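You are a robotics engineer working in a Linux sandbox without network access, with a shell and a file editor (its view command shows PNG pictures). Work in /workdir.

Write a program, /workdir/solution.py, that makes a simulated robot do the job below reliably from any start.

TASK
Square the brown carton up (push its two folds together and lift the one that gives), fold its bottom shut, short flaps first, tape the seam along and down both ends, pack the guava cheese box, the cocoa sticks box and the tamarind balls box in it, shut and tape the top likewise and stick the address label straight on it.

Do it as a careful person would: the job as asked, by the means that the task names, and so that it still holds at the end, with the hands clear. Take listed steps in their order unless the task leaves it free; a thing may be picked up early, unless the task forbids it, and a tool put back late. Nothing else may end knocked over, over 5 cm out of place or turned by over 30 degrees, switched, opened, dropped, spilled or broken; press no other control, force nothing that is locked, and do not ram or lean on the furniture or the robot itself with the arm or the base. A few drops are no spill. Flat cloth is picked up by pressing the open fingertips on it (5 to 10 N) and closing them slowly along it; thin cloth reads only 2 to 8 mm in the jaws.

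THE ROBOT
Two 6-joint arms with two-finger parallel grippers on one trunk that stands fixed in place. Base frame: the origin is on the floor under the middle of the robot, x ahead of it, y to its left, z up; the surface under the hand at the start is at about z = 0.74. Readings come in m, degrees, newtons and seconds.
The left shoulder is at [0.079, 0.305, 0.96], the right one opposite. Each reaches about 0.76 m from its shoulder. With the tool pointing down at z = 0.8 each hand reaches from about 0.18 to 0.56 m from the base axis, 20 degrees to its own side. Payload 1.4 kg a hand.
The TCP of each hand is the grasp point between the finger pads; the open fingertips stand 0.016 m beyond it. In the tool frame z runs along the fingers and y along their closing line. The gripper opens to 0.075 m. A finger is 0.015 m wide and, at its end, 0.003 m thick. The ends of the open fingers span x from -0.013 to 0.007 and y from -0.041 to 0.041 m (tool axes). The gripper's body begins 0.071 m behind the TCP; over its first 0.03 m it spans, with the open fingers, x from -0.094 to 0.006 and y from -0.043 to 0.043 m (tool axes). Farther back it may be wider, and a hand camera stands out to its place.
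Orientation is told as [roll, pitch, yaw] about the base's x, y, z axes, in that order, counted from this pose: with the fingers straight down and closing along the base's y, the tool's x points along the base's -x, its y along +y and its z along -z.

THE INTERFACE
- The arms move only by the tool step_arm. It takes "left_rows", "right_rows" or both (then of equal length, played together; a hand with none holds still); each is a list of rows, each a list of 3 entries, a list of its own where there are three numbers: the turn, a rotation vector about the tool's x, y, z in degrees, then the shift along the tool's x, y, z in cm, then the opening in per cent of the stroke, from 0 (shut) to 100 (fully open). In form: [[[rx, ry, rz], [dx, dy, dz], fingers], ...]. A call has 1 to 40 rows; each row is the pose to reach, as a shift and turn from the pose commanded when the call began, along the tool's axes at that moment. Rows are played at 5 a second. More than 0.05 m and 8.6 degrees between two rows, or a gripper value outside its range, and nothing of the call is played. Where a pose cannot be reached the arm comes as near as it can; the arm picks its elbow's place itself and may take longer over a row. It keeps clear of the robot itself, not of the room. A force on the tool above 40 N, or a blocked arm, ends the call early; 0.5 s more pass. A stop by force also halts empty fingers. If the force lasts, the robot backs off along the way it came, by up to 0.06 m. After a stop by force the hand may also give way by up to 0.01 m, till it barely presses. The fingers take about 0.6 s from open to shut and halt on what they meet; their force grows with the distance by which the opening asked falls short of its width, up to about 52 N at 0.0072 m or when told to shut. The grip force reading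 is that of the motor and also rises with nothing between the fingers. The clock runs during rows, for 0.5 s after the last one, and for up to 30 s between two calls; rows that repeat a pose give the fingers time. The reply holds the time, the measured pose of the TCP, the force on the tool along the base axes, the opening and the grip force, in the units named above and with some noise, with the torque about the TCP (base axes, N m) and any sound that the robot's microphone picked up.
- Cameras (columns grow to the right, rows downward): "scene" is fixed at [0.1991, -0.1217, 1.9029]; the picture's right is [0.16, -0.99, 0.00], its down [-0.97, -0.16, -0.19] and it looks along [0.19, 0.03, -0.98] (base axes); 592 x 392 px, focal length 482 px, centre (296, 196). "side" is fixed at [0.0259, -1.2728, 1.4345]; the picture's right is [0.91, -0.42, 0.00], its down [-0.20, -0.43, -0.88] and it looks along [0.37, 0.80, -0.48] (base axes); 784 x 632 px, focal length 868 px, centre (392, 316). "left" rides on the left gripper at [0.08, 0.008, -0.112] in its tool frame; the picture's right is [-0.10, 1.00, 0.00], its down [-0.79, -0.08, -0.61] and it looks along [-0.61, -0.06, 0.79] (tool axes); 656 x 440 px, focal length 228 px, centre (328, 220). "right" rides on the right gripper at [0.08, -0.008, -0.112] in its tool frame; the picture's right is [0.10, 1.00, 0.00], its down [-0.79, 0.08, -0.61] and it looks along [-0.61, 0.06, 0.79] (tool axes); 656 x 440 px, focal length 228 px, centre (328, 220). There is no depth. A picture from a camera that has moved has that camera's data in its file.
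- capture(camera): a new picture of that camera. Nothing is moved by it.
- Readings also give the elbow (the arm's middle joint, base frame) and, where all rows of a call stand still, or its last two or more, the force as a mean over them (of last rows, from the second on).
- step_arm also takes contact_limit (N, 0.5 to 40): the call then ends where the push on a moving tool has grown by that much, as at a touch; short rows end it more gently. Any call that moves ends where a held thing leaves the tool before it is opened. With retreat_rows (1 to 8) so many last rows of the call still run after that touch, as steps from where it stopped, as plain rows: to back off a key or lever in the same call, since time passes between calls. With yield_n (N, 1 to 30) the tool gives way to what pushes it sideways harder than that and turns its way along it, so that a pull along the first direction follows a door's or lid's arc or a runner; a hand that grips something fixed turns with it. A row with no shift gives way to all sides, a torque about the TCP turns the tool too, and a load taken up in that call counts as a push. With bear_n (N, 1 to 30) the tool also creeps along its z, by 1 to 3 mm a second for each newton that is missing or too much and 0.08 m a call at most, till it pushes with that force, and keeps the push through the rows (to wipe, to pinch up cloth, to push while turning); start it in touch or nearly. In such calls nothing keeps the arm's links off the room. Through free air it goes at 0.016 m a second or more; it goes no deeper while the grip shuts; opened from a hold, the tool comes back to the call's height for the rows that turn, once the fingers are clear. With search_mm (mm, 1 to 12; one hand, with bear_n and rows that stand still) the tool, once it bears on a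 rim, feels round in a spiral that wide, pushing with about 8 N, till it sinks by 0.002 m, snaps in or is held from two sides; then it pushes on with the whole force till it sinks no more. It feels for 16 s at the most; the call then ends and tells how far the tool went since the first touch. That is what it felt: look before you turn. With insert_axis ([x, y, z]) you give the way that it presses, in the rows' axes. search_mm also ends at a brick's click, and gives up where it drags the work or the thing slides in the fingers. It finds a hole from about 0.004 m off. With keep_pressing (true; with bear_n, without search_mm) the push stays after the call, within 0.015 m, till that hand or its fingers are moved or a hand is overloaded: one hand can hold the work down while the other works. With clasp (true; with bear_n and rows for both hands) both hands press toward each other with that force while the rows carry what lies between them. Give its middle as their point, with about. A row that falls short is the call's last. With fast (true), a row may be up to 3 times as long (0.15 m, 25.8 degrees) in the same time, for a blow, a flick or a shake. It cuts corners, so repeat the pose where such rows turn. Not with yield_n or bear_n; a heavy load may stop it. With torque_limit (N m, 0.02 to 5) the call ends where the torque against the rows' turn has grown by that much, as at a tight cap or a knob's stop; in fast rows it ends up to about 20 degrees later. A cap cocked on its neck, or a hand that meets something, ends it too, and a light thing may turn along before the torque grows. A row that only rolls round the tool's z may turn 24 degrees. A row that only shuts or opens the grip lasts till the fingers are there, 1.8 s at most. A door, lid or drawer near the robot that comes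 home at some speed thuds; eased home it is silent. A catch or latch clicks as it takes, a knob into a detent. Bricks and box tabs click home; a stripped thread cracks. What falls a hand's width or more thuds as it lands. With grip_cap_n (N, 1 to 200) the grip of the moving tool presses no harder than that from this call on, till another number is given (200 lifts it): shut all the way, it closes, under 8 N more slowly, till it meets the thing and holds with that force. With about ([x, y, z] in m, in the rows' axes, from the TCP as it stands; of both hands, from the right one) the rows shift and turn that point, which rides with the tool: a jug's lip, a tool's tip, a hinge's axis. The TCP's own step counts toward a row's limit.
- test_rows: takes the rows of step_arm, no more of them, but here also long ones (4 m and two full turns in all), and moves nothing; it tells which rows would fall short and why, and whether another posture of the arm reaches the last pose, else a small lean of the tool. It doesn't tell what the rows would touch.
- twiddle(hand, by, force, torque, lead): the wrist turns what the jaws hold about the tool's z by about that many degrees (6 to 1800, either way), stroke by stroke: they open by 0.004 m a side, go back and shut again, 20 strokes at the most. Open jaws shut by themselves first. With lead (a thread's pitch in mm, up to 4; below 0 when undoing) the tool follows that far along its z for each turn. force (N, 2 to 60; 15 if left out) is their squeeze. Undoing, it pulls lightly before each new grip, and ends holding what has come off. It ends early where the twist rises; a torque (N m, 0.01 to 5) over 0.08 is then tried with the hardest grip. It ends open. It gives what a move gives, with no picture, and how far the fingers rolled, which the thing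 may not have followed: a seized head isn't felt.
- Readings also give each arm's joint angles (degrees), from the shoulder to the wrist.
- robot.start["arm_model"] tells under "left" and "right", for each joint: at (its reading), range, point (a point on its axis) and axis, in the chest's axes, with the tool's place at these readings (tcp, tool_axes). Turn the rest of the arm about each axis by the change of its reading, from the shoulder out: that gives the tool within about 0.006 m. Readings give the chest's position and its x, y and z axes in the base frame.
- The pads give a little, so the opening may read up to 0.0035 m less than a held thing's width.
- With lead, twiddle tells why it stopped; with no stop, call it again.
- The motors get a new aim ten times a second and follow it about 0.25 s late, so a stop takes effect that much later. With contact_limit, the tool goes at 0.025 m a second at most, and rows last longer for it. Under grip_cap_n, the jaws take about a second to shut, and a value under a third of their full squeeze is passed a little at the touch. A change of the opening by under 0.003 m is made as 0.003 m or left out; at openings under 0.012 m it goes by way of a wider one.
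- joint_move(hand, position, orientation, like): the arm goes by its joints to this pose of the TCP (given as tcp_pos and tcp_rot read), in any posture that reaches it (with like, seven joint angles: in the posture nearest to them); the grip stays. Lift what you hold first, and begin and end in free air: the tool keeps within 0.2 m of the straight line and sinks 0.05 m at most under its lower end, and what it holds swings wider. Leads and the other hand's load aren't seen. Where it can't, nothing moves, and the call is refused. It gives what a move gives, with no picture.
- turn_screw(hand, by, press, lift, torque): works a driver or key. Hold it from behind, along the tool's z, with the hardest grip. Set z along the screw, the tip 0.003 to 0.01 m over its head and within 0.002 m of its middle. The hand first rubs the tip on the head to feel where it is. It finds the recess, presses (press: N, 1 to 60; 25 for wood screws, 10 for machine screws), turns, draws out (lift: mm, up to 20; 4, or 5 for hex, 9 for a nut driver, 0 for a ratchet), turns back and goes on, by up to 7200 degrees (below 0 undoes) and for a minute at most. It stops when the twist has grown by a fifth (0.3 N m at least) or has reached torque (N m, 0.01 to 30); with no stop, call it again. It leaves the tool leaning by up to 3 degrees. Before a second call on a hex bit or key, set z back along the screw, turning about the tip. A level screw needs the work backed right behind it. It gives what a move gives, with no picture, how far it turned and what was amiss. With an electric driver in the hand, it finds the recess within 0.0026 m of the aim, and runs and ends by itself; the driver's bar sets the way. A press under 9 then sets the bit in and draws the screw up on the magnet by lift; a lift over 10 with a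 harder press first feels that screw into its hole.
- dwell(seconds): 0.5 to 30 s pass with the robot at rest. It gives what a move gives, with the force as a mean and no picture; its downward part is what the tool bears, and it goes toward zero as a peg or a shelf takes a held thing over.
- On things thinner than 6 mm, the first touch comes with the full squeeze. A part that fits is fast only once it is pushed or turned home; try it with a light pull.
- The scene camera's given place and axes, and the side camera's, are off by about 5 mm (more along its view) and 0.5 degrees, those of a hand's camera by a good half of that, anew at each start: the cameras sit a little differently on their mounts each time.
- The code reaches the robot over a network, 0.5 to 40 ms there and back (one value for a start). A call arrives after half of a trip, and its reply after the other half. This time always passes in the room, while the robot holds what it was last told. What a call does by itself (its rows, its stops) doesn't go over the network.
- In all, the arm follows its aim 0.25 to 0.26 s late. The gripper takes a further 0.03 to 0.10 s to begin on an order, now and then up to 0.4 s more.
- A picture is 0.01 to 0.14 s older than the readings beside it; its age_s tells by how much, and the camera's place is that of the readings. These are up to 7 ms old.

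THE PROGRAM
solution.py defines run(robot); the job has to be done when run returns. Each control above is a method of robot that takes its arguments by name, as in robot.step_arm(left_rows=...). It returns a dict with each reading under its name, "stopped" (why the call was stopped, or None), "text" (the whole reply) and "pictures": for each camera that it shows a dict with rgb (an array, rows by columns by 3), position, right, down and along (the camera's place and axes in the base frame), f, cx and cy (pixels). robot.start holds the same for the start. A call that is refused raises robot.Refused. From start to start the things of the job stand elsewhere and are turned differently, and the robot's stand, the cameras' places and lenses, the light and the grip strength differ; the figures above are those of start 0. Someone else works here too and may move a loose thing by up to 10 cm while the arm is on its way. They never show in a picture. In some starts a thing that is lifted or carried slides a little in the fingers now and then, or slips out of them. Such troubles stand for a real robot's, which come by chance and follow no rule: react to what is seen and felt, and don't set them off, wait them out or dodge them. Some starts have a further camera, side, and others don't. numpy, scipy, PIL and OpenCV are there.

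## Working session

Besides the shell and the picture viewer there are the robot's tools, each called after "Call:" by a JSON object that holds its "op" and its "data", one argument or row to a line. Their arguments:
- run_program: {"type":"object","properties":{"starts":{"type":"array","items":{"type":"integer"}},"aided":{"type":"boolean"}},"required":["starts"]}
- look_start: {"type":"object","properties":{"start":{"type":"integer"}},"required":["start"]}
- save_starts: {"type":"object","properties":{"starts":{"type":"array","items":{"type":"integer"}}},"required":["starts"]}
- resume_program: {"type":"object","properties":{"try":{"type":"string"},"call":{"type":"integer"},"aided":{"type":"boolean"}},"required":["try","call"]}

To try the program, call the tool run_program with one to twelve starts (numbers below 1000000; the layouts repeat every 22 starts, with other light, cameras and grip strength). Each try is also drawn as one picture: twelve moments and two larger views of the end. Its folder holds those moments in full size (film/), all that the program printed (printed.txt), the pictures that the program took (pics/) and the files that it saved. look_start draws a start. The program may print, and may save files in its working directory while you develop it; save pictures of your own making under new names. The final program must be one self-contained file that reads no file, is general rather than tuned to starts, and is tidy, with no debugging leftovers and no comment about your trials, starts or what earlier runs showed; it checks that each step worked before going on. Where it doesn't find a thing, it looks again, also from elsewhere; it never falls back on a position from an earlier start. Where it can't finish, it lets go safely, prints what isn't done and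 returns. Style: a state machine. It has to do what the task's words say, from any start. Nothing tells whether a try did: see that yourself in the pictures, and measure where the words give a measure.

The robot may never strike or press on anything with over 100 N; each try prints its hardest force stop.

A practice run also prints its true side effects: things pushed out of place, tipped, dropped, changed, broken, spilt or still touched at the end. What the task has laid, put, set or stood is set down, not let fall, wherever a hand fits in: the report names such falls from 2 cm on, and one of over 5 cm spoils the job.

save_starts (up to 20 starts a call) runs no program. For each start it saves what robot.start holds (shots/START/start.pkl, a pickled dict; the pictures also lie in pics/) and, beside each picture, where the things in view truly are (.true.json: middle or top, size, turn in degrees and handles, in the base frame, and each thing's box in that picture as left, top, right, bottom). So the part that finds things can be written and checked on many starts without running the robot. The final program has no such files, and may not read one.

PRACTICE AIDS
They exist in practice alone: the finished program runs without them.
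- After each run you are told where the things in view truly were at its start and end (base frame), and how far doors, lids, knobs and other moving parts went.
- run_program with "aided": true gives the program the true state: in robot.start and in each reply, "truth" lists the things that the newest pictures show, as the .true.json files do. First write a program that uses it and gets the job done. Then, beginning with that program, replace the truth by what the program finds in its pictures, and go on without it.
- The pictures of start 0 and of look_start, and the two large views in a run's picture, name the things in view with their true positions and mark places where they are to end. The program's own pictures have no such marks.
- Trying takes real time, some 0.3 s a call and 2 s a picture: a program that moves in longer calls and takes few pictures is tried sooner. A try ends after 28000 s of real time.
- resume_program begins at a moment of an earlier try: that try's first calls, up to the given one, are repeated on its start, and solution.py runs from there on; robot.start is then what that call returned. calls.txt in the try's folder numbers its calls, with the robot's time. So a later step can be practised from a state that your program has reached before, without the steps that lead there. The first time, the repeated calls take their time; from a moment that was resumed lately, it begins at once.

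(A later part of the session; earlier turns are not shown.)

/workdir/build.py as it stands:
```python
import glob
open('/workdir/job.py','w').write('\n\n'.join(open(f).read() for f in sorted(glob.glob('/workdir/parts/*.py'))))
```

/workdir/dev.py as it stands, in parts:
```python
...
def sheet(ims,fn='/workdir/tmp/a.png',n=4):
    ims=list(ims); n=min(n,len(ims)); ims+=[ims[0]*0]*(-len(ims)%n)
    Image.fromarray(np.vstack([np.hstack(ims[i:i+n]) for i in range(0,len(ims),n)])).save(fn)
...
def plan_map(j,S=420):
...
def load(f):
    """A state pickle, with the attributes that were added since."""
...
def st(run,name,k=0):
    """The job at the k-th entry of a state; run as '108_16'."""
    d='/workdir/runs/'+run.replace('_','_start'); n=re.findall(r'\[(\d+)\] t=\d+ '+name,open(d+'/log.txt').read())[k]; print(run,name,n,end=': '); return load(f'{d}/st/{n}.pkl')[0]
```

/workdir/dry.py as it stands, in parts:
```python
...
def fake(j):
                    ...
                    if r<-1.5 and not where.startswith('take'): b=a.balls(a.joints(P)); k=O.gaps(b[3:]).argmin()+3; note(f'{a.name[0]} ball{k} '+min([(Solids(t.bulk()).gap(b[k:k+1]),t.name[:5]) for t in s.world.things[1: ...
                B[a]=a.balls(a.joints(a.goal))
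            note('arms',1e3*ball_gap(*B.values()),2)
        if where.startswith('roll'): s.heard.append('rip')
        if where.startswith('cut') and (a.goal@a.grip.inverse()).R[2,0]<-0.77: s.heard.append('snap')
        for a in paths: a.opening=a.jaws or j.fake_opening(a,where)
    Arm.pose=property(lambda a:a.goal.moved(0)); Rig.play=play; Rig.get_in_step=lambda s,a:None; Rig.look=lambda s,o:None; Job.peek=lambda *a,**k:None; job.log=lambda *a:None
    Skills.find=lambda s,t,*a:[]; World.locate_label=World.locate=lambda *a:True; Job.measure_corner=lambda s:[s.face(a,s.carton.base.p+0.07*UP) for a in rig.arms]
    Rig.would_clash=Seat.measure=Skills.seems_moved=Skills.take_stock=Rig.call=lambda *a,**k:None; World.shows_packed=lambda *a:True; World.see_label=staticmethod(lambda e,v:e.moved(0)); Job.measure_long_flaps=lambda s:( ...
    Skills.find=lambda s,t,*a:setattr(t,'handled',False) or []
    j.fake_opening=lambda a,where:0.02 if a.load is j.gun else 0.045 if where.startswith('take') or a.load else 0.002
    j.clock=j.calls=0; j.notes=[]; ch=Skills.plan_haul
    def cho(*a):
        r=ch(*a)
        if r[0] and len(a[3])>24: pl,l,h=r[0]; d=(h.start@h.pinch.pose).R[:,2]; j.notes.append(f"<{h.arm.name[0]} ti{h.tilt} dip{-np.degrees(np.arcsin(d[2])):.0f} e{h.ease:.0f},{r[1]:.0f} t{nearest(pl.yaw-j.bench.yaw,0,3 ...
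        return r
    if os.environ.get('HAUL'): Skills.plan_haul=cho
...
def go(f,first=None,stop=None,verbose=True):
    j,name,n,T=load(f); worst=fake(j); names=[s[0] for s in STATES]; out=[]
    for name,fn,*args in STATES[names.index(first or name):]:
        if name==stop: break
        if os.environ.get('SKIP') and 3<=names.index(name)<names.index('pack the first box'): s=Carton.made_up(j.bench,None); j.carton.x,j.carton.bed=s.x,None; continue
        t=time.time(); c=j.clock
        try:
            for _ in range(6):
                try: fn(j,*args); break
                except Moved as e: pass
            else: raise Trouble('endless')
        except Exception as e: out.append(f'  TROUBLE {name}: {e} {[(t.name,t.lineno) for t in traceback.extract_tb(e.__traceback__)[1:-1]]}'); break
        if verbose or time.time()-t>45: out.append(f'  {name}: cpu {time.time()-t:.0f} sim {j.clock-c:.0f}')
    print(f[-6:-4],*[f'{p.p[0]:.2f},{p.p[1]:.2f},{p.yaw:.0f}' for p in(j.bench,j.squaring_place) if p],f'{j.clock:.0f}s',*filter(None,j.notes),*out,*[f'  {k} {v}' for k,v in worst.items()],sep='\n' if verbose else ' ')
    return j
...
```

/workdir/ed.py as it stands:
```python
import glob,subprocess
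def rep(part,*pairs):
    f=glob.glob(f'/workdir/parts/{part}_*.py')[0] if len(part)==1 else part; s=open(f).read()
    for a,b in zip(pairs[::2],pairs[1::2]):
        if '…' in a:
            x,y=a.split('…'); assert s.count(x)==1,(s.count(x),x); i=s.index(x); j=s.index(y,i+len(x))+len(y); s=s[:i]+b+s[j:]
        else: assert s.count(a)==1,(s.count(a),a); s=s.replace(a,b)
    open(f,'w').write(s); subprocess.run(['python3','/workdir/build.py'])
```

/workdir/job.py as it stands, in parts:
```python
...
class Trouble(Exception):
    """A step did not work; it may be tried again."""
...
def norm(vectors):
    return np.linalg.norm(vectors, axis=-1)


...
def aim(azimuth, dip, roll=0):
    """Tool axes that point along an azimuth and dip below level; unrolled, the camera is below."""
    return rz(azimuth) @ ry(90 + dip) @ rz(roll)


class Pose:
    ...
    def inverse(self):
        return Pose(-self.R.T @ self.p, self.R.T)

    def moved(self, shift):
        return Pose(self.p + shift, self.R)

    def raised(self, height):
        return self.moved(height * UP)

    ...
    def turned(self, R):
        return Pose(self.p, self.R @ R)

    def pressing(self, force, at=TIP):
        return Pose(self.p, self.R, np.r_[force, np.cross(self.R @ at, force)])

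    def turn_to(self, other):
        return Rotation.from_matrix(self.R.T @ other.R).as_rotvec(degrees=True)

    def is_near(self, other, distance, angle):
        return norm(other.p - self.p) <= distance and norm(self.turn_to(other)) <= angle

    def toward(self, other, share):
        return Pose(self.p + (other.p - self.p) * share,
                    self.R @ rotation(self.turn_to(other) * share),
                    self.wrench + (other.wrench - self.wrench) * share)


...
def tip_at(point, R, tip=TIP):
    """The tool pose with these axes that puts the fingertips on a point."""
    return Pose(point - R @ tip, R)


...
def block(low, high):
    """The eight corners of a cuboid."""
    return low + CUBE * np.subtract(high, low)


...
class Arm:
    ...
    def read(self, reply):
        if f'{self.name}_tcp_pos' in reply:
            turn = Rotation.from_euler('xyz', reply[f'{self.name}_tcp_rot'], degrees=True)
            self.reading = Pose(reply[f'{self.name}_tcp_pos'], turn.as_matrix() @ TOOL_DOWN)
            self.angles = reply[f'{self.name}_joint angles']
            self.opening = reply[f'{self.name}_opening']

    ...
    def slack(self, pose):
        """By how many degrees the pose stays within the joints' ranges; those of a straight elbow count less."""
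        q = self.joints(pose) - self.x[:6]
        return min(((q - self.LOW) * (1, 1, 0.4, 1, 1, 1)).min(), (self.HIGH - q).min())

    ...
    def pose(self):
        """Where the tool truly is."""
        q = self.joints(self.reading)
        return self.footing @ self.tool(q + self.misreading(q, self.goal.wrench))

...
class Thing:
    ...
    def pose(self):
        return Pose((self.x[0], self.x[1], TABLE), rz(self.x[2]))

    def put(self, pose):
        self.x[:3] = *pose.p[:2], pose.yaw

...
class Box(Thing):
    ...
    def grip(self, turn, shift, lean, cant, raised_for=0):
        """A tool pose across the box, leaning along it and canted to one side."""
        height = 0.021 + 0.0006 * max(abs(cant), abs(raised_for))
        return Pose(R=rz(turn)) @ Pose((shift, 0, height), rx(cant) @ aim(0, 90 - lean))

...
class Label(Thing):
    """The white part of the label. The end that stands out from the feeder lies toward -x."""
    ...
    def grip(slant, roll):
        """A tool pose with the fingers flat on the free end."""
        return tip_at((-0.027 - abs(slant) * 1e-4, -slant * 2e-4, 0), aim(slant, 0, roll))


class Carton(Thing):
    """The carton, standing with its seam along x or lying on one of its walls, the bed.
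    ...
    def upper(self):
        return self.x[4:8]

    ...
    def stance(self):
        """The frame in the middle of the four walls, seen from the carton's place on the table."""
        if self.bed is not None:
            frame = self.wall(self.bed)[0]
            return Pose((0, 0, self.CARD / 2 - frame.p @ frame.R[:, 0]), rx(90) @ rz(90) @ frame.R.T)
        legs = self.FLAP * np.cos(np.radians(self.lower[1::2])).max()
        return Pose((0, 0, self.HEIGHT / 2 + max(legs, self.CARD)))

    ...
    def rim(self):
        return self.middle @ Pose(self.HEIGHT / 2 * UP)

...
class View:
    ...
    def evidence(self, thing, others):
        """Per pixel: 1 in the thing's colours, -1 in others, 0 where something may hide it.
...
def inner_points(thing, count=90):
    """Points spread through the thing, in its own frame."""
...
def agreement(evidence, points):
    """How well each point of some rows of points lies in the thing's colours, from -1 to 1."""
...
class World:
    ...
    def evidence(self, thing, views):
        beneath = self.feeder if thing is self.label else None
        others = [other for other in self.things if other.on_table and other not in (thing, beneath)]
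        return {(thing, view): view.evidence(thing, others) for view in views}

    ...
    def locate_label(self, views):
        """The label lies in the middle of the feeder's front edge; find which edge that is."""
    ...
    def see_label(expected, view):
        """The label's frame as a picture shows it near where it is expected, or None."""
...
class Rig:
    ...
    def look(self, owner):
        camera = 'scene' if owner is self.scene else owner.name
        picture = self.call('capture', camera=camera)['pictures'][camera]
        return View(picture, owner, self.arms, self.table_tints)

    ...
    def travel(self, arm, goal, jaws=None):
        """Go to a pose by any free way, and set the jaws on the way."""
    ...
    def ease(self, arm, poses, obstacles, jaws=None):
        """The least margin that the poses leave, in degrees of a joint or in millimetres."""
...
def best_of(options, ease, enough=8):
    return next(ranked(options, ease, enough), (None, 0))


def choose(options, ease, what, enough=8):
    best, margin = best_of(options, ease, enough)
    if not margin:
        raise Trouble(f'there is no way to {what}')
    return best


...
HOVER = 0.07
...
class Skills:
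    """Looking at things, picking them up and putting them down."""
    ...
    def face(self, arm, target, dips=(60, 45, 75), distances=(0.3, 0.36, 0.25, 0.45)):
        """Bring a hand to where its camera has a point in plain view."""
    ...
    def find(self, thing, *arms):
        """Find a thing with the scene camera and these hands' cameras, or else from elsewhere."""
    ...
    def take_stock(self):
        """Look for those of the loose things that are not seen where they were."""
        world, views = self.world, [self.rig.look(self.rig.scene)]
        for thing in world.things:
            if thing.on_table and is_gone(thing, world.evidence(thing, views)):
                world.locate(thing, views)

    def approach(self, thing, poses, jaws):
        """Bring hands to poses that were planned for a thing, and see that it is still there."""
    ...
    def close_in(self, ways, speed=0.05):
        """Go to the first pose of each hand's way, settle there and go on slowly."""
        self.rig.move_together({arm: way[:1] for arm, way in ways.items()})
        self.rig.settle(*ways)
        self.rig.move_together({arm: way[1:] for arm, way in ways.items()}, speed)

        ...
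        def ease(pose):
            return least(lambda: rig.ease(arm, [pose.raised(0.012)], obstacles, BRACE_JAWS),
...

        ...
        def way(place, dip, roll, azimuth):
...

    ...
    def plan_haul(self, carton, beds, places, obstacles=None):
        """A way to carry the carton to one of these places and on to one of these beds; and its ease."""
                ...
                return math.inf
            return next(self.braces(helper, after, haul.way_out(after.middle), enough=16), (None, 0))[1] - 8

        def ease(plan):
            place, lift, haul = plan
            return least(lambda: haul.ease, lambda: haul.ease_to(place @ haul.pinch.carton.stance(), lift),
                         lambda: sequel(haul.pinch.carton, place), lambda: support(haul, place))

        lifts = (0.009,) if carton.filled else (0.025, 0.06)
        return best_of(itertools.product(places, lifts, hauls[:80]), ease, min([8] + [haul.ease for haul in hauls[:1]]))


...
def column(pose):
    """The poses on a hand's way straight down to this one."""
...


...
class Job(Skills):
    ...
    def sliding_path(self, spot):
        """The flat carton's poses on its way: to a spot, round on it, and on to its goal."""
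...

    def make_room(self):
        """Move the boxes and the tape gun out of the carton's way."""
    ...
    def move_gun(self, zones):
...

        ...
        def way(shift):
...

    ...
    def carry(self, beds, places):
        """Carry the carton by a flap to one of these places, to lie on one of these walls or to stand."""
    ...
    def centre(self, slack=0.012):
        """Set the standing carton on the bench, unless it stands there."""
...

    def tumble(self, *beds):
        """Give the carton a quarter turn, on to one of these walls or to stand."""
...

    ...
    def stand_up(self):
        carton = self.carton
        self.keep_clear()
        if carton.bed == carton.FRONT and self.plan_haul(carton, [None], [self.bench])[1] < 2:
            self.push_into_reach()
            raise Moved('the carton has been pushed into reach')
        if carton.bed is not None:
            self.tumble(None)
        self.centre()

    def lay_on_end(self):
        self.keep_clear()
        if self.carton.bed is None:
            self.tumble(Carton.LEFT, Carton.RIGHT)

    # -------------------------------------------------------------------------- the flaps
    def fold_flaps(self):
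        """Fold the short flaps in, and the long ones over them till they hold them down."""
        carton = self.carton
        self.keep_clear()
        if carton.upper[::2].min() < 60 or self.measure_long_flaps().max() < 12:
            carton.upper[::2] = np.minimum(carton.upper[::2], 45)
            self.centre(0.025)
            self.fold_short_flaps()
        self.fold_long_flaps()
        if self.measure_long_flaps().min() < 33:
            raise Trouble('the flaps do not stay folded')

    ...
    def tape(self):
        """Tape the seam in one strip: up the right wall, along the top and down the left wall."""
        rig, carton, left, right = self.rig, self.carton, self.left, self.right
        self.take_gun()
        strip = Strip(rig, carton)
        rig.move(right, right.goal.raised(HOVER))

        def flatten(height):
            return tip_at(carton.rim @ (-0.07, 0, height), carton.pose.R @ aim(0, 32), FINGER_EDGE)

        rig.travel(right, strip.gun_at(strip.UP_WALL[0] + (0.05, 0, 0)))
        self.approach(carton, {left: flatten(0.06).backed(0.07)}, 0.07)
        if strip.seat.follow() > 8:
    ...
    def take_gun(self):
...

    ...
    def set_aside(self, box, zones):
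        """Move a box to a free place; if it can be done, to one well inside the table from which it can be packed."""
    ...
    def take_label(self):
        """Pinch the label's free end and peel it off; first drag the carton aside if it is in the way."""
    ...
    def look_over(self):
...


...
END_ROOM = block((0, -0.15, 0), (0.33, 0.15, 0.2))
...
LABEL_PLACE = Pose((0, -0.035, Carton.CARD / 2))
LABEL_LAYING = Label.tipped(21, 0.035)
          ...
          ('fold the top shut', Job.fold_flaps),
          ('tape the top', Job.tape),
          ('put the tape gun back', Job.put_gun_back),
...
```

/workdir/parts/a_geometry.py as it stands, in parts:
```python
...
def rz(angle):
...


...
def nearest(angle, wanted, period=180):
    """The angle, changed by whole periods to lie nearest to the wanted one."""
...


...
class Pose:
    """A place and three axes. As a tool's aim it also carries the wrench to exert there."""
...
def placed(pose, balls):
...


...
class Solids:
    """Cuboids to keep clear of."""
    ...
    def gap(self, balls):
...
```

View /workdir/tmp/a.png

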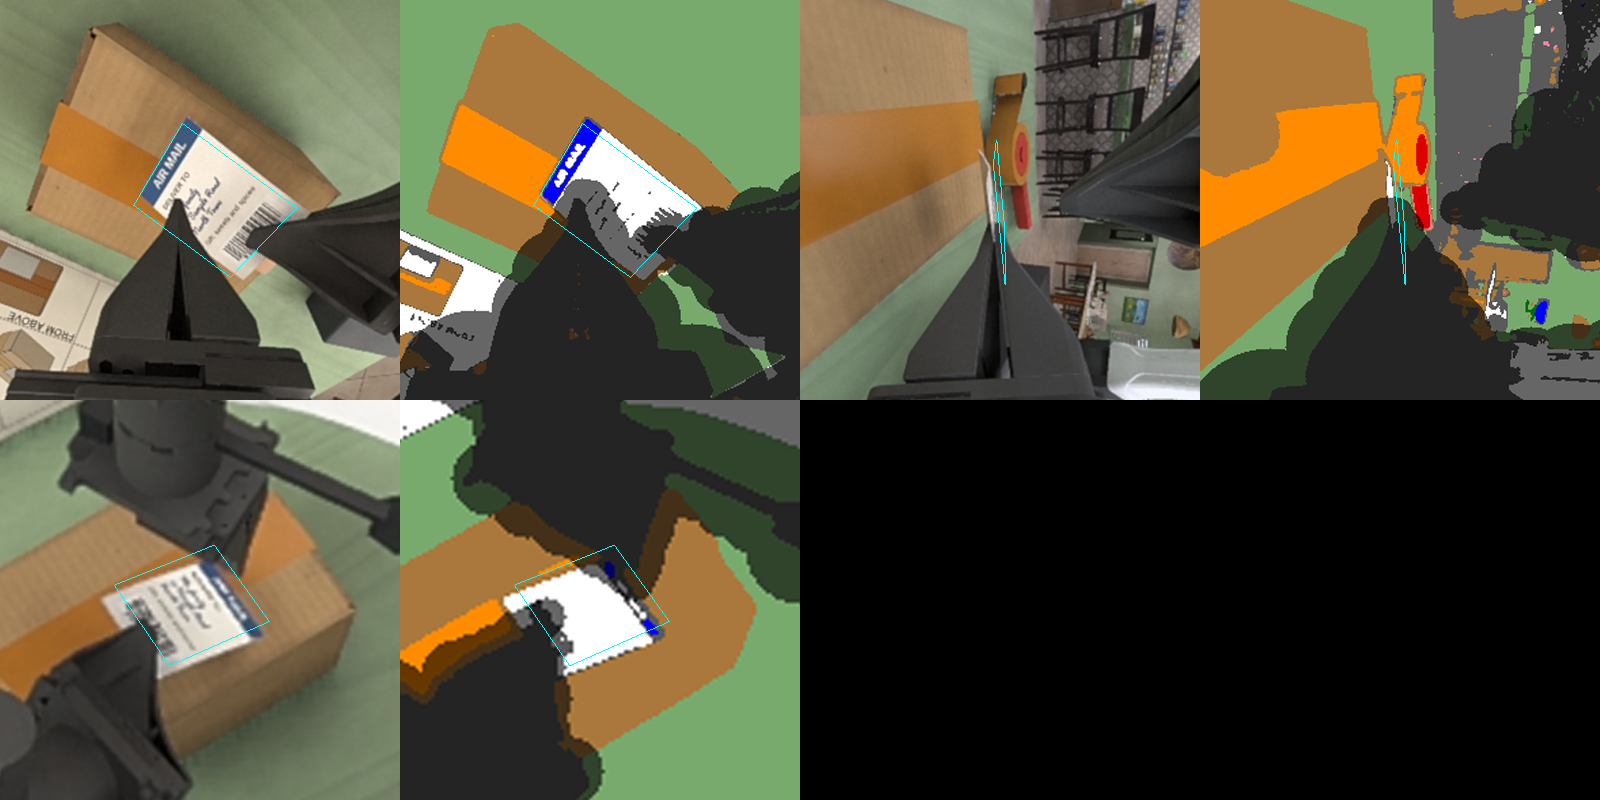

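```bash
cd /workdir && cat > _t.py <<'E'
from dev import *
j,vs=pickle.load(open('runs/152_start105/v.pkl','rb'))
w=j.world; L=j.left
exp=(j.carton.rim@LABEL_PLACE@LABEL_LAYING).raised(0.04)
best=min(((s,r) for s in (0,10,-10,20,-20,30) for r in (-90,90)),key=lambda g:norm((L.pose@Label.grip(*g).inverse()).turn_to(exp)))
e2=L.pose@Label.grip(*best).inverse(); print(best,e2.p,e2.yaw)
it=job.is_there
def spy(t,ev):
    v=agreement(ev,t.pose@inner_points(t)[None]); print('   for',(v>0.2).mean().round(2),'against',(v<-0.2).mean().round(2),t.x[:3]); return it(t,ev)
job.is_there=spy
for v in (vs[0],vs[2]):
    for d in ((0,0,0),(0.004,0,0),(-0.004,0,0),(0,0.004,0),(0,-0.004,0)):
        w.see_label(e2.moved(d),v)
E
python3 _t.py; sed -n '/def dab/,/^$/p' job.py
```

```text
(10, 90) [ 0.388 -0.103  0.9  ] -88.82070958238351
   for 0.42 against 0.11 [  0.386  -0.109 -89.993]
   for 0.42 against 0.11 [  0.386  -0.109 -90.011]
   for 0.42 against 0.11 [  0.386  -0.109 -89.97 ]
   for 0.4 against 0.09 [  0.386  -0.108 -90.089]
   for 0.42 against 0.11 [  0.386  -0.109 -90.041]
   for 0.71 against 0.01 [  0.385  -0.101 -89.483]
   for 0.71 against 0.01 [  0.385  -0.101 -89.451]
   for 0.71 against 0.01 [  0.385  -0.101 -89.446]
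   for 0.71 against 0.01 [  0.385  -0.101 -89.501]
   for 0.7 against 0.01 [  0.385  -0.101 -89.179]
    def dab(self, x, y):
        """The right hand's way down on to a point of the label."""
        pose = self.right.upright(self.carton.rim @ LABEL_PLACE @ (x, y, 0))
        return [pose.raised(0.012), pose.raised(-0.002).pressing(-8 * UP)]
```

```bash
cd /workdir && cat > _t.py <<'E'
from ed import rep
rep('e','''    def see_label(expected, view):
        """The label's frame as a picture shows it near where it is expected, or None."""''','''    def see_label(expected, views):
        """The label's frame as pictures show it near where it is expected, or None."""''',
'''evidence = {(label, view): view.evidence(label, [])}''','''evidence = {(label, view): view.evidence(label, []) for view in views}''')
rep('h','''        if not world.locate_label(self.find(world.feeder, arm)):
            raise Trouble('the label is not on its feeder')
''','''        if not world.locate_label(self.find(world.feeder, arm)):
            if not label.handled:
                raise Trouble('the label is not on its feeder')
            rig.grip(arm, 0)
            arm.load = label
            return
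''',
'''        """Pinch the label's free end and peel it off; first drag the carton aside if it is in the way."""''',
'''        """Pinch the label's free end and peel it off; first drag the carton aside if it is in the way.

        A label that has been peeled off before, and is not on the carton, clings to a finger.
        """''',
'''arm.load, arm.grip, label.on_table = label, grip, False''','''arm.load, arm.grip, label.on_table, label.handled = label, grip, False, True''',
'''            if not self.label.on_table and any(world.see_label…            raise Trouble('the label is not in the hand')
''','''            if self.label.handled and world.see_label(carton.rim @ LABEL_PLACE, self.look_over()):
                return
            self.take_label()
        self.approach(carton, {left: (carton.rim @ LABEL_PLACE @ LABEL_LAYING @ left.grip).raised(0.04),
                               right: self.dab(0.03, 0)[0].raised(HOVER)}, 0)
        held = self.see_label(left.pose @ left.grip.inverse())
        if not held:
            self.face(right, left.pose.p)
            held = self.see_label(left.pose @ left.grip.inverse())
            rig.travel(right, self.dab(0.03, 0)[0].raised(HOVER), 0)
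        if not held:
            left.load = None
            raise Trouble('the label is not in the hand')
''',
'''        if not world.see_label(carton.rim @ LABEL_PLACE, rig.look(right)):''','''        if not self.see_label(carton.rim @ LABEL_PLACE):''',
'''    def dab(self, x, y):''','''    def see_label(self, expected):
        return self.world.see_label(expected, [self.rig.look(owner) for owner in (self.right, self.rig.scene)])

    def dab(self, x, y):''',
'''seen = self.world.see_label(carton.rim @ LABEL_PLACE, rig.look(arm))''','''seen = self.see_label(carton.rim @ LABEL_PLACE)''')
E
python3 _t.py; sed -n '/def lay_label/,/def look_over/p' job.py; N=45 W=150 ./G 147 | sed -n '/start109/,/start110/p' | cut -c1-170 | tail -48
```

```text
    def lay_label(self):
        """Fetch the label, lay its far end on the carton, hold it there and let go."""
        rig, world, carton, left, right = self.rig, self.world, self.carton, self.left, self.right
        if not left.load:
            if self.label.handled and world.see_label(carton.rim @ LABEL_PLACE, self.look_over()):
                return
            self.take_label()
        self.approach(carton, {left: (carton.rim @ LABEL_PLACE @ LABEL_LAYING @ left.grip).raised(0.04),
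                               right: self.dab(0.03, 0)[0].raised(HOVER)}, 0)
        held = self.see_label(left.pose @ left.grip.inverse())
        if not held:
            self.face(right, left.pose.p)
            held = self.see_label(left.pose @ left.grip.inverse())
            rig.travel(right, self.dab(0.03, 0)[0].raised(HOVER), 0)
        if not held:
            left.load = None
            raise Trouble('the label is not in the hand')
        pose = carton.rim @ LABEL_PLACE @ LABEL_LAYING @ held.inverse() @ left.pose
        self.close_in({left: [pose.raised(0.025), pose]}, 0.03)
        self.close_in({right: self.dab(0.03, 0)}, 0.03)
        left.load = None
        rig.grip(left, 0.015)
        rig.move(left, pose.backed(0.05), speed=0.04)
        if not self.see_label(carton.rim @ LABEL_PLACE):
            rig.grip(left, 0)
            left.load = self.label
            raise Trouble('the label has not stayed on the carton')

    def see_label(self, expected):
        return self.world.see_label(expected, [self.rig.look(owner) for owner in (self.right, self.rig.scene)])

    def dab(self, x, y):
        """The right hand's way down on to a point of the label."""
        pose = self.right.upright(self.carton.rim @ LABEL_PLACE @ (x, y, 0))
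        return [pose.raised(0.012), pose.raised(-0.002).pressing(-8 * UP)]

    def press_label(self):
        rig, carton, arm = self.rig, self.carton, self.right
        self.park(self.left)
        rig.move(arm, arm.goal.raised(0.04))
        self.approach(carton, {arm: self.dab(0.03, 0)[0].raised(0.03)}, 0)
        for spot in itertools.product((0.03, 0, -0.03), (0, 0.02, -0.02)):
            rig.move(arm, arm.goal.raised(0.015), *self.dab(*spot), speed=0.04)
        rig.move(arm, arm.goal.raised(HOVER))
        seen = self.see_label(carton.rim @ LABEL_PLACE)
        if not seen or not seen.is_near(carton.rim @ LABEL_PLACE, 0.02, 8):
            raise Trouble('the label is not seen straight on the carton')

    def look_over(self):
== runs/147_start109
 [260] tape .82 [.477 -.59] 30.0 | [.488 -.589 29]
 [270] stopped in row 26 (right hand): the held thing left the tool; the commanded pose is now the measured one
 TROUBLE: the right hand has lost what it held ['tape:2287', 'travel:1136', 'move:1094', 'stepwise:71', 'move_together:1089', 'play:1069']
 [274] peek trouble [.43 -.05 .862] -81.0 w89.5 b 87 50 86 42 top _ 1 _ -0 l err [0 -1 0] r err [0 -0 2]
While trying to tape the bottom: the right hand has lost what it held.
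[278] t=457 tape the bottom
 [280] tape .73 [.543 -.333] 120.1 | [.552 -.331 119]
 [284] tape .69 [.546 -.331] 121.9 | [.552 -.331 119]
 [293] tape .67 [.445 -.426] 121.7 | [.451 -.425 119]
 again: the tape gun has been dragged into the open
[293] t=480 tape the bottom
 [297] tape .75 [.444 -.427] 120.5 | [.451 -.425 119]
 [311] brown .91 [.423 -.049] -81.2 | [.43 -.05 .862] -81.0 w89.5 b 87 50 86 42 top _ 1 _ -0
 again: the brown carton has moved
[321] t=528 tape the bottom
 [323] tape .70 [.441 -.425] 119.6 | [.452 -.426 120]
 [327] tape .77 [.444 -.428] 120.1 | [.452 -.426 120]
 [341] brown .88 [.423 -.049] -81.3 | [.43 -.05 .861] -81.0 w89.5 b 87 50 86 42 top _ _ 1 _
 [358] roll [0 -0 0] 3 of 2 seat -1 .5
 [379] roll [0 -0 1] 9 of 8 seat -1 .4
 [405] roll [0 -0 2] 15 of 14 seat 0 1.0
 [420] roll [0 -1 2] 18 of 17 seat -1 .9
 [425] heard: snap
[425] t=659 put the tape gun down
 [433] tape .73 [.438 -.417] 120.1 | [.446 -.414 120]
[433] t=672 lay the carton on its end
 TROUBLE: there is no way to carry the carton ['lay_on_end:2162', 'tumble:2120', 'carry:2085']
 [438] peek trouble [.431 -.049 .862] -81.0 w_ b _ 90 90 90 top _ -1 1 2 l err [3 0 -1] r err [-3 3 -6]
While trying to lay the carton on its end: there is no way to carry the carton.
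[440] t=680 lay the carton on its end
 TROUBLE: there is no way to carry the carton ['lay_on_end:2162', 'tumble:2120', 'carry:2085']
 [445] peek trouble None -81.0 w_ b _ _ _ _ top _ _ _ _ l err [3 0 -1] r err [-0 0 -0]
While trying to lay the carton on its end: there is no way to carry the carton.
[445] t=680 lay the carton on its end
 TROUBLE: there is no way to carry the carton ['lay_on_end:2162', 'tumble:2120', 'carry:2085']
 [450] peek trouble None -81.0 w_ b _ _ _ _ top _ _ _ _ l err [3 0 -1] r err [-0 0 -0]
While trying to lay the carton on its end: there is no way to carry the carton.
[450] t=680 lay the carton on its end
 TROUBLE: there is no way to carry the carton ['lay_on_end:2162', 'tumble:2120', 'carry:2085']
 [455] peek trouble None -81.0 w_ b _ _ _ _ top _ _ _ _ l err [3 0 -1] r err [-0 0 -0]
While trying to lay the carton on its end: there is no way to carry the carton.
[455] t=680 lay the carton on its end
 TROUBLE: there is no way to carry the carton ['lay_on_end:2162', 'tumble:2120', 'carry:2085']
 [460] peek trouble None -81.0 w_ b _ _ _ _ top _ _ _ _ l err [3 0 -1] r err [-0 0 -0]
[460] t=680 end, real 1051 cpu 104
== runs/147_start110
```

```bash
cd /workdir && cat > _t.py <<'E'
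from dev import *
for what in ('none','gun','carton','both'):
    j=load('runs/147_start109/st/433.pkl')[0]
    if what in('gun','both'): j.gun.x[:]=j.gun.home
    if what in('carton','both'): j.carton.put(j.bench)
    turns = sorted(range(0, 360, 15), key=lambda turn: abs(nearest(turn, 0)))
    t=time.time()
    r=j.plan_haul(j.carton,(Carton.LEFT,Carton.RIGHT),[j.bench @ Pose((0, -back, 0), rz(turn)) for back in (0, 0.03, 0.06) for turn in turns])
    print(what,r[1],r[0] and r[0][2].arm.name,round(time.time()-t),j.bench.p,j.gun.x,Solids(j.zones[:1]).gap(placed(j.gun.pose,j.gun.balls)))
E
python3 _t.py; cat parts/a_geometry.py | sed -n 1,182p | grep -n -A7 -E "def (aim|tip_at|is_near|toward|pressing|moved|turned|raised|backed)"
```

```text
none 0 None 0 [ 0.425 -0.11   0.74 ] [  0.438  -0.417 120.144] -0.051000000000000136
gun 0 None 1 [ 0.425 -0.11   0.74 ] [ 0.441 -0.588 25.965] 0.1498827066506908
carton 0 None 0 [ 0.425 -0.11   0.74 ] [  0.438  -0.417 120.144] -0.051000000000000136
both 5.7737218255010765 right 51 [ 0.425 -0.11   0.74 ] [ 0.441 -0.588 25.965] 0.1498827066506908
74:def aim(azimuth, dip, roll=0):
75-    """Tool axes that point along an azimuth and dip below level; unrolled, the camera is below."""
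76-    return rz(azimuth) @ ry(90 + dip) @ rz(roll)
77-
78-
79-class Pose:
80-    """A place and three axes. As a tool's aim it also carries the wrench to exert there."""
81-
--
97:    def moved(self, shift):
98-        return Pose(self.p + shift, self.R)
99-
100:    def raised(self, height):
101-        return self.moved(height * UP)
102-
103:    def backed(self, distance):
104-        return self.moved(-distance * self.R[:, 2])
105-
106:    def turned(self, R):
107-        return Pose(self.p, self.R @ R)
108-
109:    def pressing(self, force, at=TIP):
110-        return Pose(self.p, self.R, np.r_[force, np.cross(self.R @ at, force)])
111-
112-    def turn_to(self, other):
113-        return Rotation.from_matrix(self.R.T @ other.R).as_rotvec(degrees=True)
114-
115:    def is_near(self, other, distance, angle):
116-        return norm(other.p - self.p) <= distance and norm(self.turn_to(other)) <= angle
117-
118:    def toward(self, other, share):
119-        return Pose(self.p + (other.p - self.p) * share,
120-                    self.R @ rotation(self.turn_to(other) * share),
121-                    self.wrench + (other.wrench - self.wrench) * share)
122-
123-
124-def rotation(vector):
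125-    return cv2.Rodrigues(np.radians(vector))[0]
--
128:def tip_at(point, R, tip=TIP):
129-    """The tool pose with these axes that puts the fingertips on a point."""
130-    return Pose(point - R @ tip, R)
131-
132-
133-CUBE = np.array(list(itertools.product((0.0, 1.0), repeat=3)))
134-
135-
```

```bash
cd /workdir && cat > _t.py <<'E'
from dev import *
for d in sorted(glob.glob('runs/14[047]_*')):
    log=open(d+'/log.txt').read(); out=[]
    for name in ('tape the bottom','lay the carton on its end','pack the first','tape the top'):
        n=re.findall(r'\[(\d+)\] t=\d+ '+name,log)
        if n:
            j=pickle.load(open(f'{d}/st/{n[0]}.pkl','rb'))[0]; e=j.carton.pose.p-j.bench.p
            g=Solids(j.zones).gap(placed(j.gun.pose,j.gun.balls))
            out.append(f'{e[0]*1e3:4.0f},{e[1]*1e3:4.0f},{nearest(j.carton.x[2]+90,0):3.0f} g{g*1e3:3.0f}')
    print(d[5:].replace('start',''),*out,sep=' | ')
E
python3 _t.py
```

```text
140_66 |    4, -10,  3 g  6 |    5, -10,  3 g  5 |    6,  -2, -0 g  5 |    6,  -2,  1 g  5
140_67 |    1, -13,  2 g  0 |    2, -15,  2 g  1 |   -1,   1,  1 g  1 |   -3,   6,  1 g  1
140_70 |    1,  -3,  5 g  1 |    0,  -3,  5 g  2 |    3,   2,  1 g  2 |    4,   3,  2 g  2
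140_76 |   -2,  -1,  2 g -1 |   -1,   1,  2 g -0 |    3,   6,  1 g -0
140_77 |    2,  -6,  4 g  3 |    2,  -3,  4 g  9 |    3,   8,  1 g  9 |    3,   7,  1 g  9
140_80 |    6,   2,  6 g  7 |    6,   0,  6 g  9 |    3,   2, -0 g  9 |    4,   5,  1 g  9
140_81 |    4,  -7,  3 g 15 |    3,  -6,  3 g  8 |    3,   3, -1 g  8 |    4,  -2,  1 g  8
140_84 |    5,   1,  1 g  2 |    6,   2,  2 g  8 |    2,   4,  1 g  8 |    2,   6,  0 g  8
140_85 |   -1,  -2,  4 g 15 |   -1,  -1,  4 g 13 |    0,   3,  1 g 13 |    1,   3,  1 g 13
140_86 |    2,  -7,  4 g 19 |    3,  -7,  4 g  6 |    4,  -3,  1 g  6 |    2,  -7,  1 g  6
144_68 |    5,  -6,  5 g  0 |    5,  -4,  5 g-22 |   -1,  -5,  1 g-22 |   -1,  -3,  1 g-22
144_69 |   -2, -13,  5 g  5 |   -2, -13,  5 g  4 |    2,   2,  1 g  4 |    2,   1,  1 g  4
144_71 |    1, -17,  5 g 19 |    0, -11,  5 g 19 |    1,  -1, -1 g 19 |    0,  -4,  0 g 19
144_72 |    6,  -6,  5 g 15 |    6,  -7,  5 g 10 |    4,   5,  1 g 10 |    5,   2,  1 g 10
144_73 |    1, -10,  4 g 12 |    1, -10,  4 g 12 |    1,  -2,  1 g 12 |   -1,  -4,  3 g 12
144_75 |    0,  -8,  4 g 11 |   -0,  -9,  3 g 11 |    3,   2,  1 g 11 |    0,   2,  0 g 11
144_78 |   -0, -13,  3 g  4 |   -1, -13,  3 g  4 |    4,   5,  0 g  4 |    3,   4,  1 g  4
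144_79 |    4,  -7,  4 g  2 |    6,  -7,  4 g  3 |    2,   1,  1 g  3 |    2,  -0,  1 g  3
144_82 |    4,  -5,  4 g 13 |    4,  -6,  4 g -1 |    2,   4,  1 g -1 |    6,   6,  1 g -1
144_83 |    3,  -2,  3 g  2 |    2,  -2,  3 g  8 |    5,   4,  1 g  8 |    3,   1,  1 g  8
144_87 |    6,  -1,  5 g  5 |    6,  -1,  5 g  6 |    6,   2,  1 g  6 |    8,   3,  0 g  6
144_98 |    5, -11,  5 g -0 |    5, -10,  5 g  0 |    3,   5, -0 g  0 |    3,  10,  2 g  0
147_102 |    0,  -4,  4 g  9 |   -0,  -4,  4 g  9 |    5,   1,  1 g  9 |    7,  -0,  0 g  9
147_105 |   -0,  -8,  3 g  7 |   -1,  -7,  4 g-13 |    2,   1,  1 g-13 |    0,   0,  2 g-13
147_109 |    5,  -8,  4 g  6 |   -2,  61,  9 g-54
147_110
```

```bash
cd /workdir && cat > _t.py <<'E'
from ed import rep
rep('h','''        """Move the boxes and the tape gun out of the carton's way."""…                self.set_aside(box, zones)
''','''        self.keep_clear([pose @ block((-0.21, -0.155, 0), (0.21, 0.155, 0.1))
                         for pose in self.sliding_path(self.turning_spot)[1:]], 0.005)

    def keep_clear(self, more_zones=(), gun_overlap=0.03):
        """Move the boxes and the tape gun from where the carton or the hands have to go."""
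        gun, zones = self.gun, [self.bench @ END_ROOM, *self.zones, *more_zones]
        self.take_stock()
        for box in sorted(self.world.boxes, key=lambda box: box.x[0]):
            if box.on_table and Solids(zones).gap(placed(box.pose, box.balls)) < -0.008:
                self.set_aside(box, zones)
        if Solids(zones[1:]).gap(placed(gun.pose, gun.balls)) < -gun_overlap:
            self.move_gun(zones[1:])
''',
'''    def centre(self, slack=0.012):…rz(180))])
''','''    def centre(self, slack=0.025):
        """Set the standing carton on the bench, unless it stands there."""
        carton = self.carton
        if carton.pose.is_near(self.bench, slack, 250 * slack):
            return
        self.keep_clear()
        if carton.filled or carton.upper.max() > 30:
            self.slide_clasped()
        else:
            self.carry([None], [self.bench, self.bench.turned(rz(180))])

    def slide_clasped(self):
        """Clasp the standing carton by its end walls between the fingertips, and slide it to the bench."""
        rig, carton = self.rig, self.carton
        obstacles, force = self.world.obstacles([carton]), 4 + 3 * carton.filled

        def way(arm, swing, dip, roll):
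            inward, poses = np.array([arm.side, 0, 0]), []
            point = carton.stance().p - (carton.LENGTH / 2 + carton.CARD / 2) * inward
            touch = tip_at(point, aim(90 - arm.side * (90 - swing), dip, roll))
            places = [carton.pose.toward(self.bench, share) for share in np.linspace(0, 1, 5)]
            return ([places[0] @ touch.moved(-gap * inward) for gap in (0.04, 0.025, 0)]
                    + [(place @ touch).pressing(force * place.R @ inward) for place in places]
                    + [places[-1] @ touch.moved(-gap * inward) for gap in (0, 0.04)])

        holds = {arm: choose(itertools.product((10, 25, 40, -5), (40, 52, 30, 62), (0, 180, 90, -90)),
                             lambda hold: rig.ease(arm, way(arm, *hold), obstacles, 0), 'clasp the carton', 12)
                 for arm in rig.arms}
        self.approach(carton, {arm: way(arm, *hold)[0] for arm, hold in holds.items()}, 0)
        self.close_in({arm: way(arm, *hold)[1:] for arm, hold in holds.items()}, 0.03)
        carton.put(self.bench)
        self.look_over()
''',
'''            self.tumble(None)
        self.centre()
''','''            self.tumble(None)
        self.centre(0.012)
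''',
'''        if self.carton.bed is None:
            self.tumble(Carton.LEFT''','''        if self.carton.bed is None:
            self.centre()
            self.tumble(Carton.LEFT''',
'''            self.centre(0.025)
''','''            self.centre()
''',
'''        self.take_gun()
        strip = Strip''','''        self.centre()
        self.take_gun()
        strip = Strip''',
'''inward, poses = np.array([arm.side, 0, 0]), []''','''inward = np.array([arm.side, 0, 0])''')
rep('g','''        lifts = (0.009,) if carton.filled else (0.025, 0.06)
        return best_of(itertools.product(places, lifts, hauls[:80])''','''        return best_of(itertools.product(places, (0.025, 0.06), hauls[:80])''')
rep('./dry.py',"World.see_label=staticmethod(lambda e,v:e.moved(0))","World.see_label=staticmethod(lambda e,v:e.moved(0))")
E
python3 _t.py; cat > _t.py <<'E'
from dev import *
import dry
dry.go('runs/147_start109/st/433.pkl',None,'pack the first box',True)
E
python3 _t.py
```

```text
33
0.43,-0.11,-90
0.42,-0.18,-101
132s
slide_gun
20cm,25
  lay the carton on its end: cpu 52 sim 101
  stand it on its bottom: cpu 1 sim 31
```

```bash
cd /workdir && S=110 N=200 W=130 ./G 147 | head -32; ls runs/147_start110/st | sort -n | tr '\n' ' '; cat > _t.py <<'E'
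from dev import *
ims=[]
for k in (0,1,2,3):
    j=st('147_110','make room',k); ims.append(plan_map(j)); print([b.x for b in j.world.boxes])
sheet(ims,n=2)
E
python3 _t.py
```

```text
== runs/147_start110
[0] t=0 survey the table
 tape(2,5,.8) addr(-3,5,.8) brow(2,4,.8) guav(-1,5,1.3) coco(-0,6,.1) tama(0,3,.8)
[47] t=83 lay out the work
[47] t=83 make room
 [53] tamar .91 [.324 -.052] 12.7 | [.324 -.055 12]
 [69] tamar .91 [.331 .139] 30.3 | [.332 .135 30]
 [73] guava .90 [.465 -.022] 87.5 | [.467 -.026 -93]
 [89] guava .92 [.452 .139] 59.5 | [.454 .135 -121]
 [95] cocoa .86 [.633 -.158] -7.9 | [.634 -.163 -8]
 [105] cocoa .85 [.64 -.172] -8.3 | [.64 -.177 -9]
 again: the cocoa sticks box has been dragged into the open
[105] t=185 make room
 [109] cocoa .82 [.639 -.169] -8.1 | [.64 -.177 -9]
 [119] cocoa .86 [.647 -.188] -8.7 | [.647 -.193 -9]
 again: the cocoa sticks box has been dragged into the open
[119] t=198 make room
 [123] cocoa .76 [.646 -.186] -8.4 | [.647 -.193 -9]
 [133] cocoa .78 [.653 -.205] -9.2 | [.652 -.211 -10]
 again: the cocoa sticks box has been dragged into the open
[133] t=213 make room
 [137] cocoa .74 [.652 -.204] -9.1 | [.652 -.211 -10]
 [147] cocoa .81 [.635 -.186] -8.5 | [.635 -.191 -9]
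 again: the cocoa sticks box has been dragged into the open
[147] t=228 make room
 [151] cocoa .87 [.634 -.183] -8.2 | [.635 -.191 -9]
 [161] cocoa .88 [.641 -.172] -7.8 | [.641 -.179 -8]
 again: the cocoa sticks box has been dragged into the open
[161] t=246 make room
 [165] cocoa .82 [.642 -.175] -8.2 | [.641 -.179 -8]
 [175] cocoa .77 [.645 -.189] -8.5 | [.644 -.195 -9]
 again: the cocoa sticks box has been dragged into the open
0.pkl 47.pkl 105.pkl 119.pkl 133.pkl 147.pkl 161.pkl 175.pkl 189.pkl 203.pkl 216.pkl 230.pkl 244.pkl 258.pkl 270.pkl 284.pkl 298.pkl 312.pkl 326.pkl 147_110 make room 47: [array([ 0.466, -0.021, 88.257]), array([ 0.634, -0.157, -7.923]), array([ 0.324, -0.052, 12.843])]
147_110 make room 105: [array([ 0.452,  0.139, 59.5  ]), array([ 0.64 , -0.172, -8.305]), array([ 0.331,  0.139, 30.298])]
147_110 make room 119: [array([ 0.452,  0.139, 59.5  ]), array([ 0.647, -0.188, -8.66 ]), array([ 0.331,  0.139, 30.298])]
147_110 make room 133: [array([ 0.452,  0.139, 59.5  ]), array([ 0.653, -0.205, -9.193]), array([ 0.331,  0.139, 30.298])]
```

View /workdir/tmp/a.png

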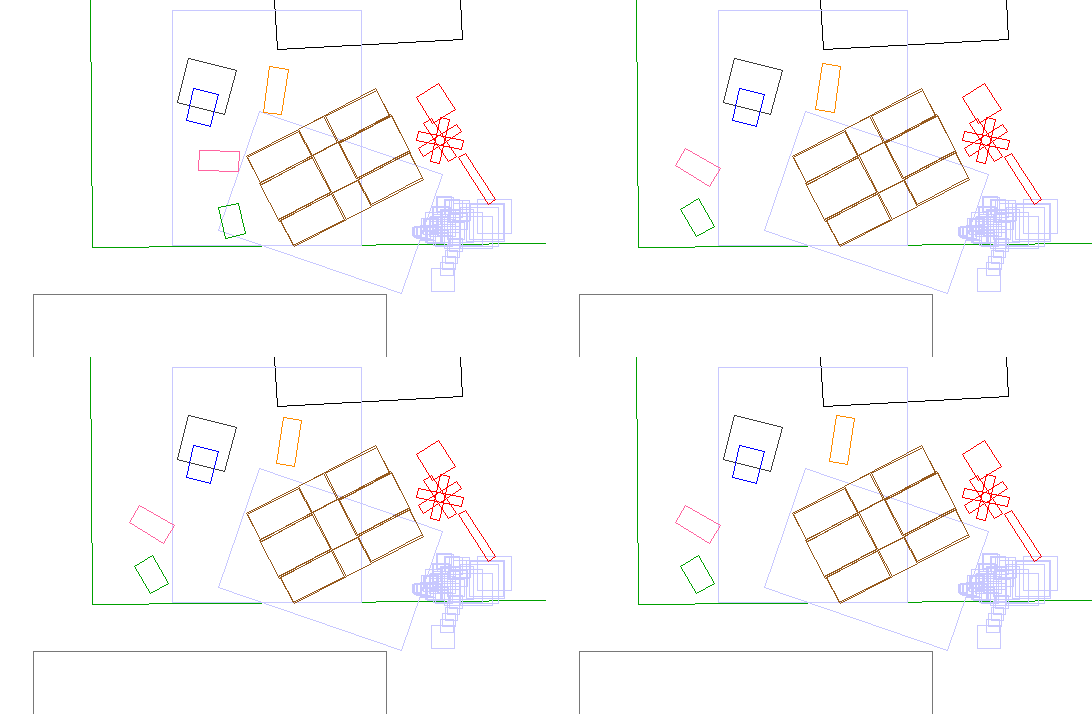

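```bash
cd /workdir && cat > _t.py <<'E'
from dev import *
for run in ('147_110','140_66'):
    j=st(run,'make room',0); box=j.world.boxes[1]; rig=j.rig; O=j.world.obstacles(but=[box]); print(box.x)
    out=[]
    for cant in (0,10,-10,20,-20):
      for shift in (0,0.02,-0.02,0.035,-0.035):
        for lean in (0,15,-15,30,-30,45,-45,55,-55):
          for turn in (0,180):
            for arm in rig.arms:
                P=box.pose@box.grip(turn,shift,lean,cant)
                out.append((round(rig.ease(arm,column(P),O,box.jaws),1),round(min(map(arm.slack,column(P))),1),arm.name,turn,shift,lean,cant))
    for o in sorted(out,reverse=True)[:10]: print(o)
E
python3 _t.py
```

```text
147_110 make room 47: [ 0.634 -0.157 -7.923]
(np.float64(24.3), np.float64(28.3), 'right', 0, -0.035, 45, 20)
(np.float64(24.3), np.float64(26.4), 'right', 0, -0.02, 45, 20)
(np.float64(21.7), np.float64(23.7), 'right', 0, 0, 45, 20)
(np.float64(21.3), np.float64(26.5), 'right', 0, -0.035, 45, 10)
(np.float64(21.0), np.float64(24.5), 'right', 0, -0.02, 45, 10)
(np.float64(19.8), np.float64(21.8), 'right', 0, -0.035, 45, -10)
(np.float64(19.7), np.float64(21.7), 'right', 0, 0, 45, 10)
(np.float64(18.7), np.float64(20.7), 'right', 0, 0.02, 45, 20)
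(np.float64(18.1), np.float64(20.1), 'right', 0, -0.035, 30, 20)
(np.float64(17.7), np.float64(19.7), 'right', 0, -0.02, 45, -10)
140_66 make room 47: [ 0.632 -0.159 -8.097]
(np.float64(24.3), np.float64(28.7), 'right', 0, -0.035, 45, 20)
(np.float64(24.3), np.float64(26.8), 'right', 0, -0.02, 45, 20)
(np.float64(22.1), np.float64(24.1), 'right', 0, 0, 45, 20)
(np.float64(21.3), np.float64(26.9), 'right', 0, -0.035, 45, 10)
(np.float64(21.0), np.float64(24.9), 'right', 0, -0.02, 45, 10)
(np.float64(20.2), np.float64(22.2), 'right', 0, -0.035, 45, -10)
(np.float64(20.1), np.float64(22.1), 'right', 0, 0, 45, 10)
(np.float64(19.1), np.float64(21.1), 'right', 0, 0.02, 45, 20)
(np.float64(18.5), np.float64(20.5), 'right', 0, -0.035, 30, 20)
(np.float64(18.1), np.float64(20.1), 'right', 0, -0.02, 45, -10)
```

```bash
cd /workdir && cat > _t.py <<'E'
from dev import *
j=st('147_110','make room',1); box=j.world.boxes[1]; rig=j.rig
def hook(s,box,good,other):
    print(len(good),len(other)); O=j.world.obstacles(but=[box])
    im=plan_map(j,700); uv=lambda p:(int((0.5-p[1])*700),int((0.85-p[0])*700))
    for P in other:
        e=max(rig.ease(j.right,column(P@box.grip(t,sh,l,0)),O,box.jaws) for t in(0,) for sh in (0,-0.02) for l in (30,45))
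        e2=max(j.right.slack(P@box.grip(t,sh,l,0)) for t in(0,) for sh in (0,-0.02) for l in (30,45))
        cv2.circle(im,uv(P.p),3,(0,0,0),1)
        if e>0: cv2.circle(im,uv(P.p),5,(255,0,0),-1); print(P.p,P.yaw,e)
    sheet([im]); raise Trouble
Skills.carry_box=hook; Skills.take_stock=lambda s:None
try: j.make_room()
except Trouble: pass
E
python3 _t.py
```

```text
147_110 make room 105: 0 18
```

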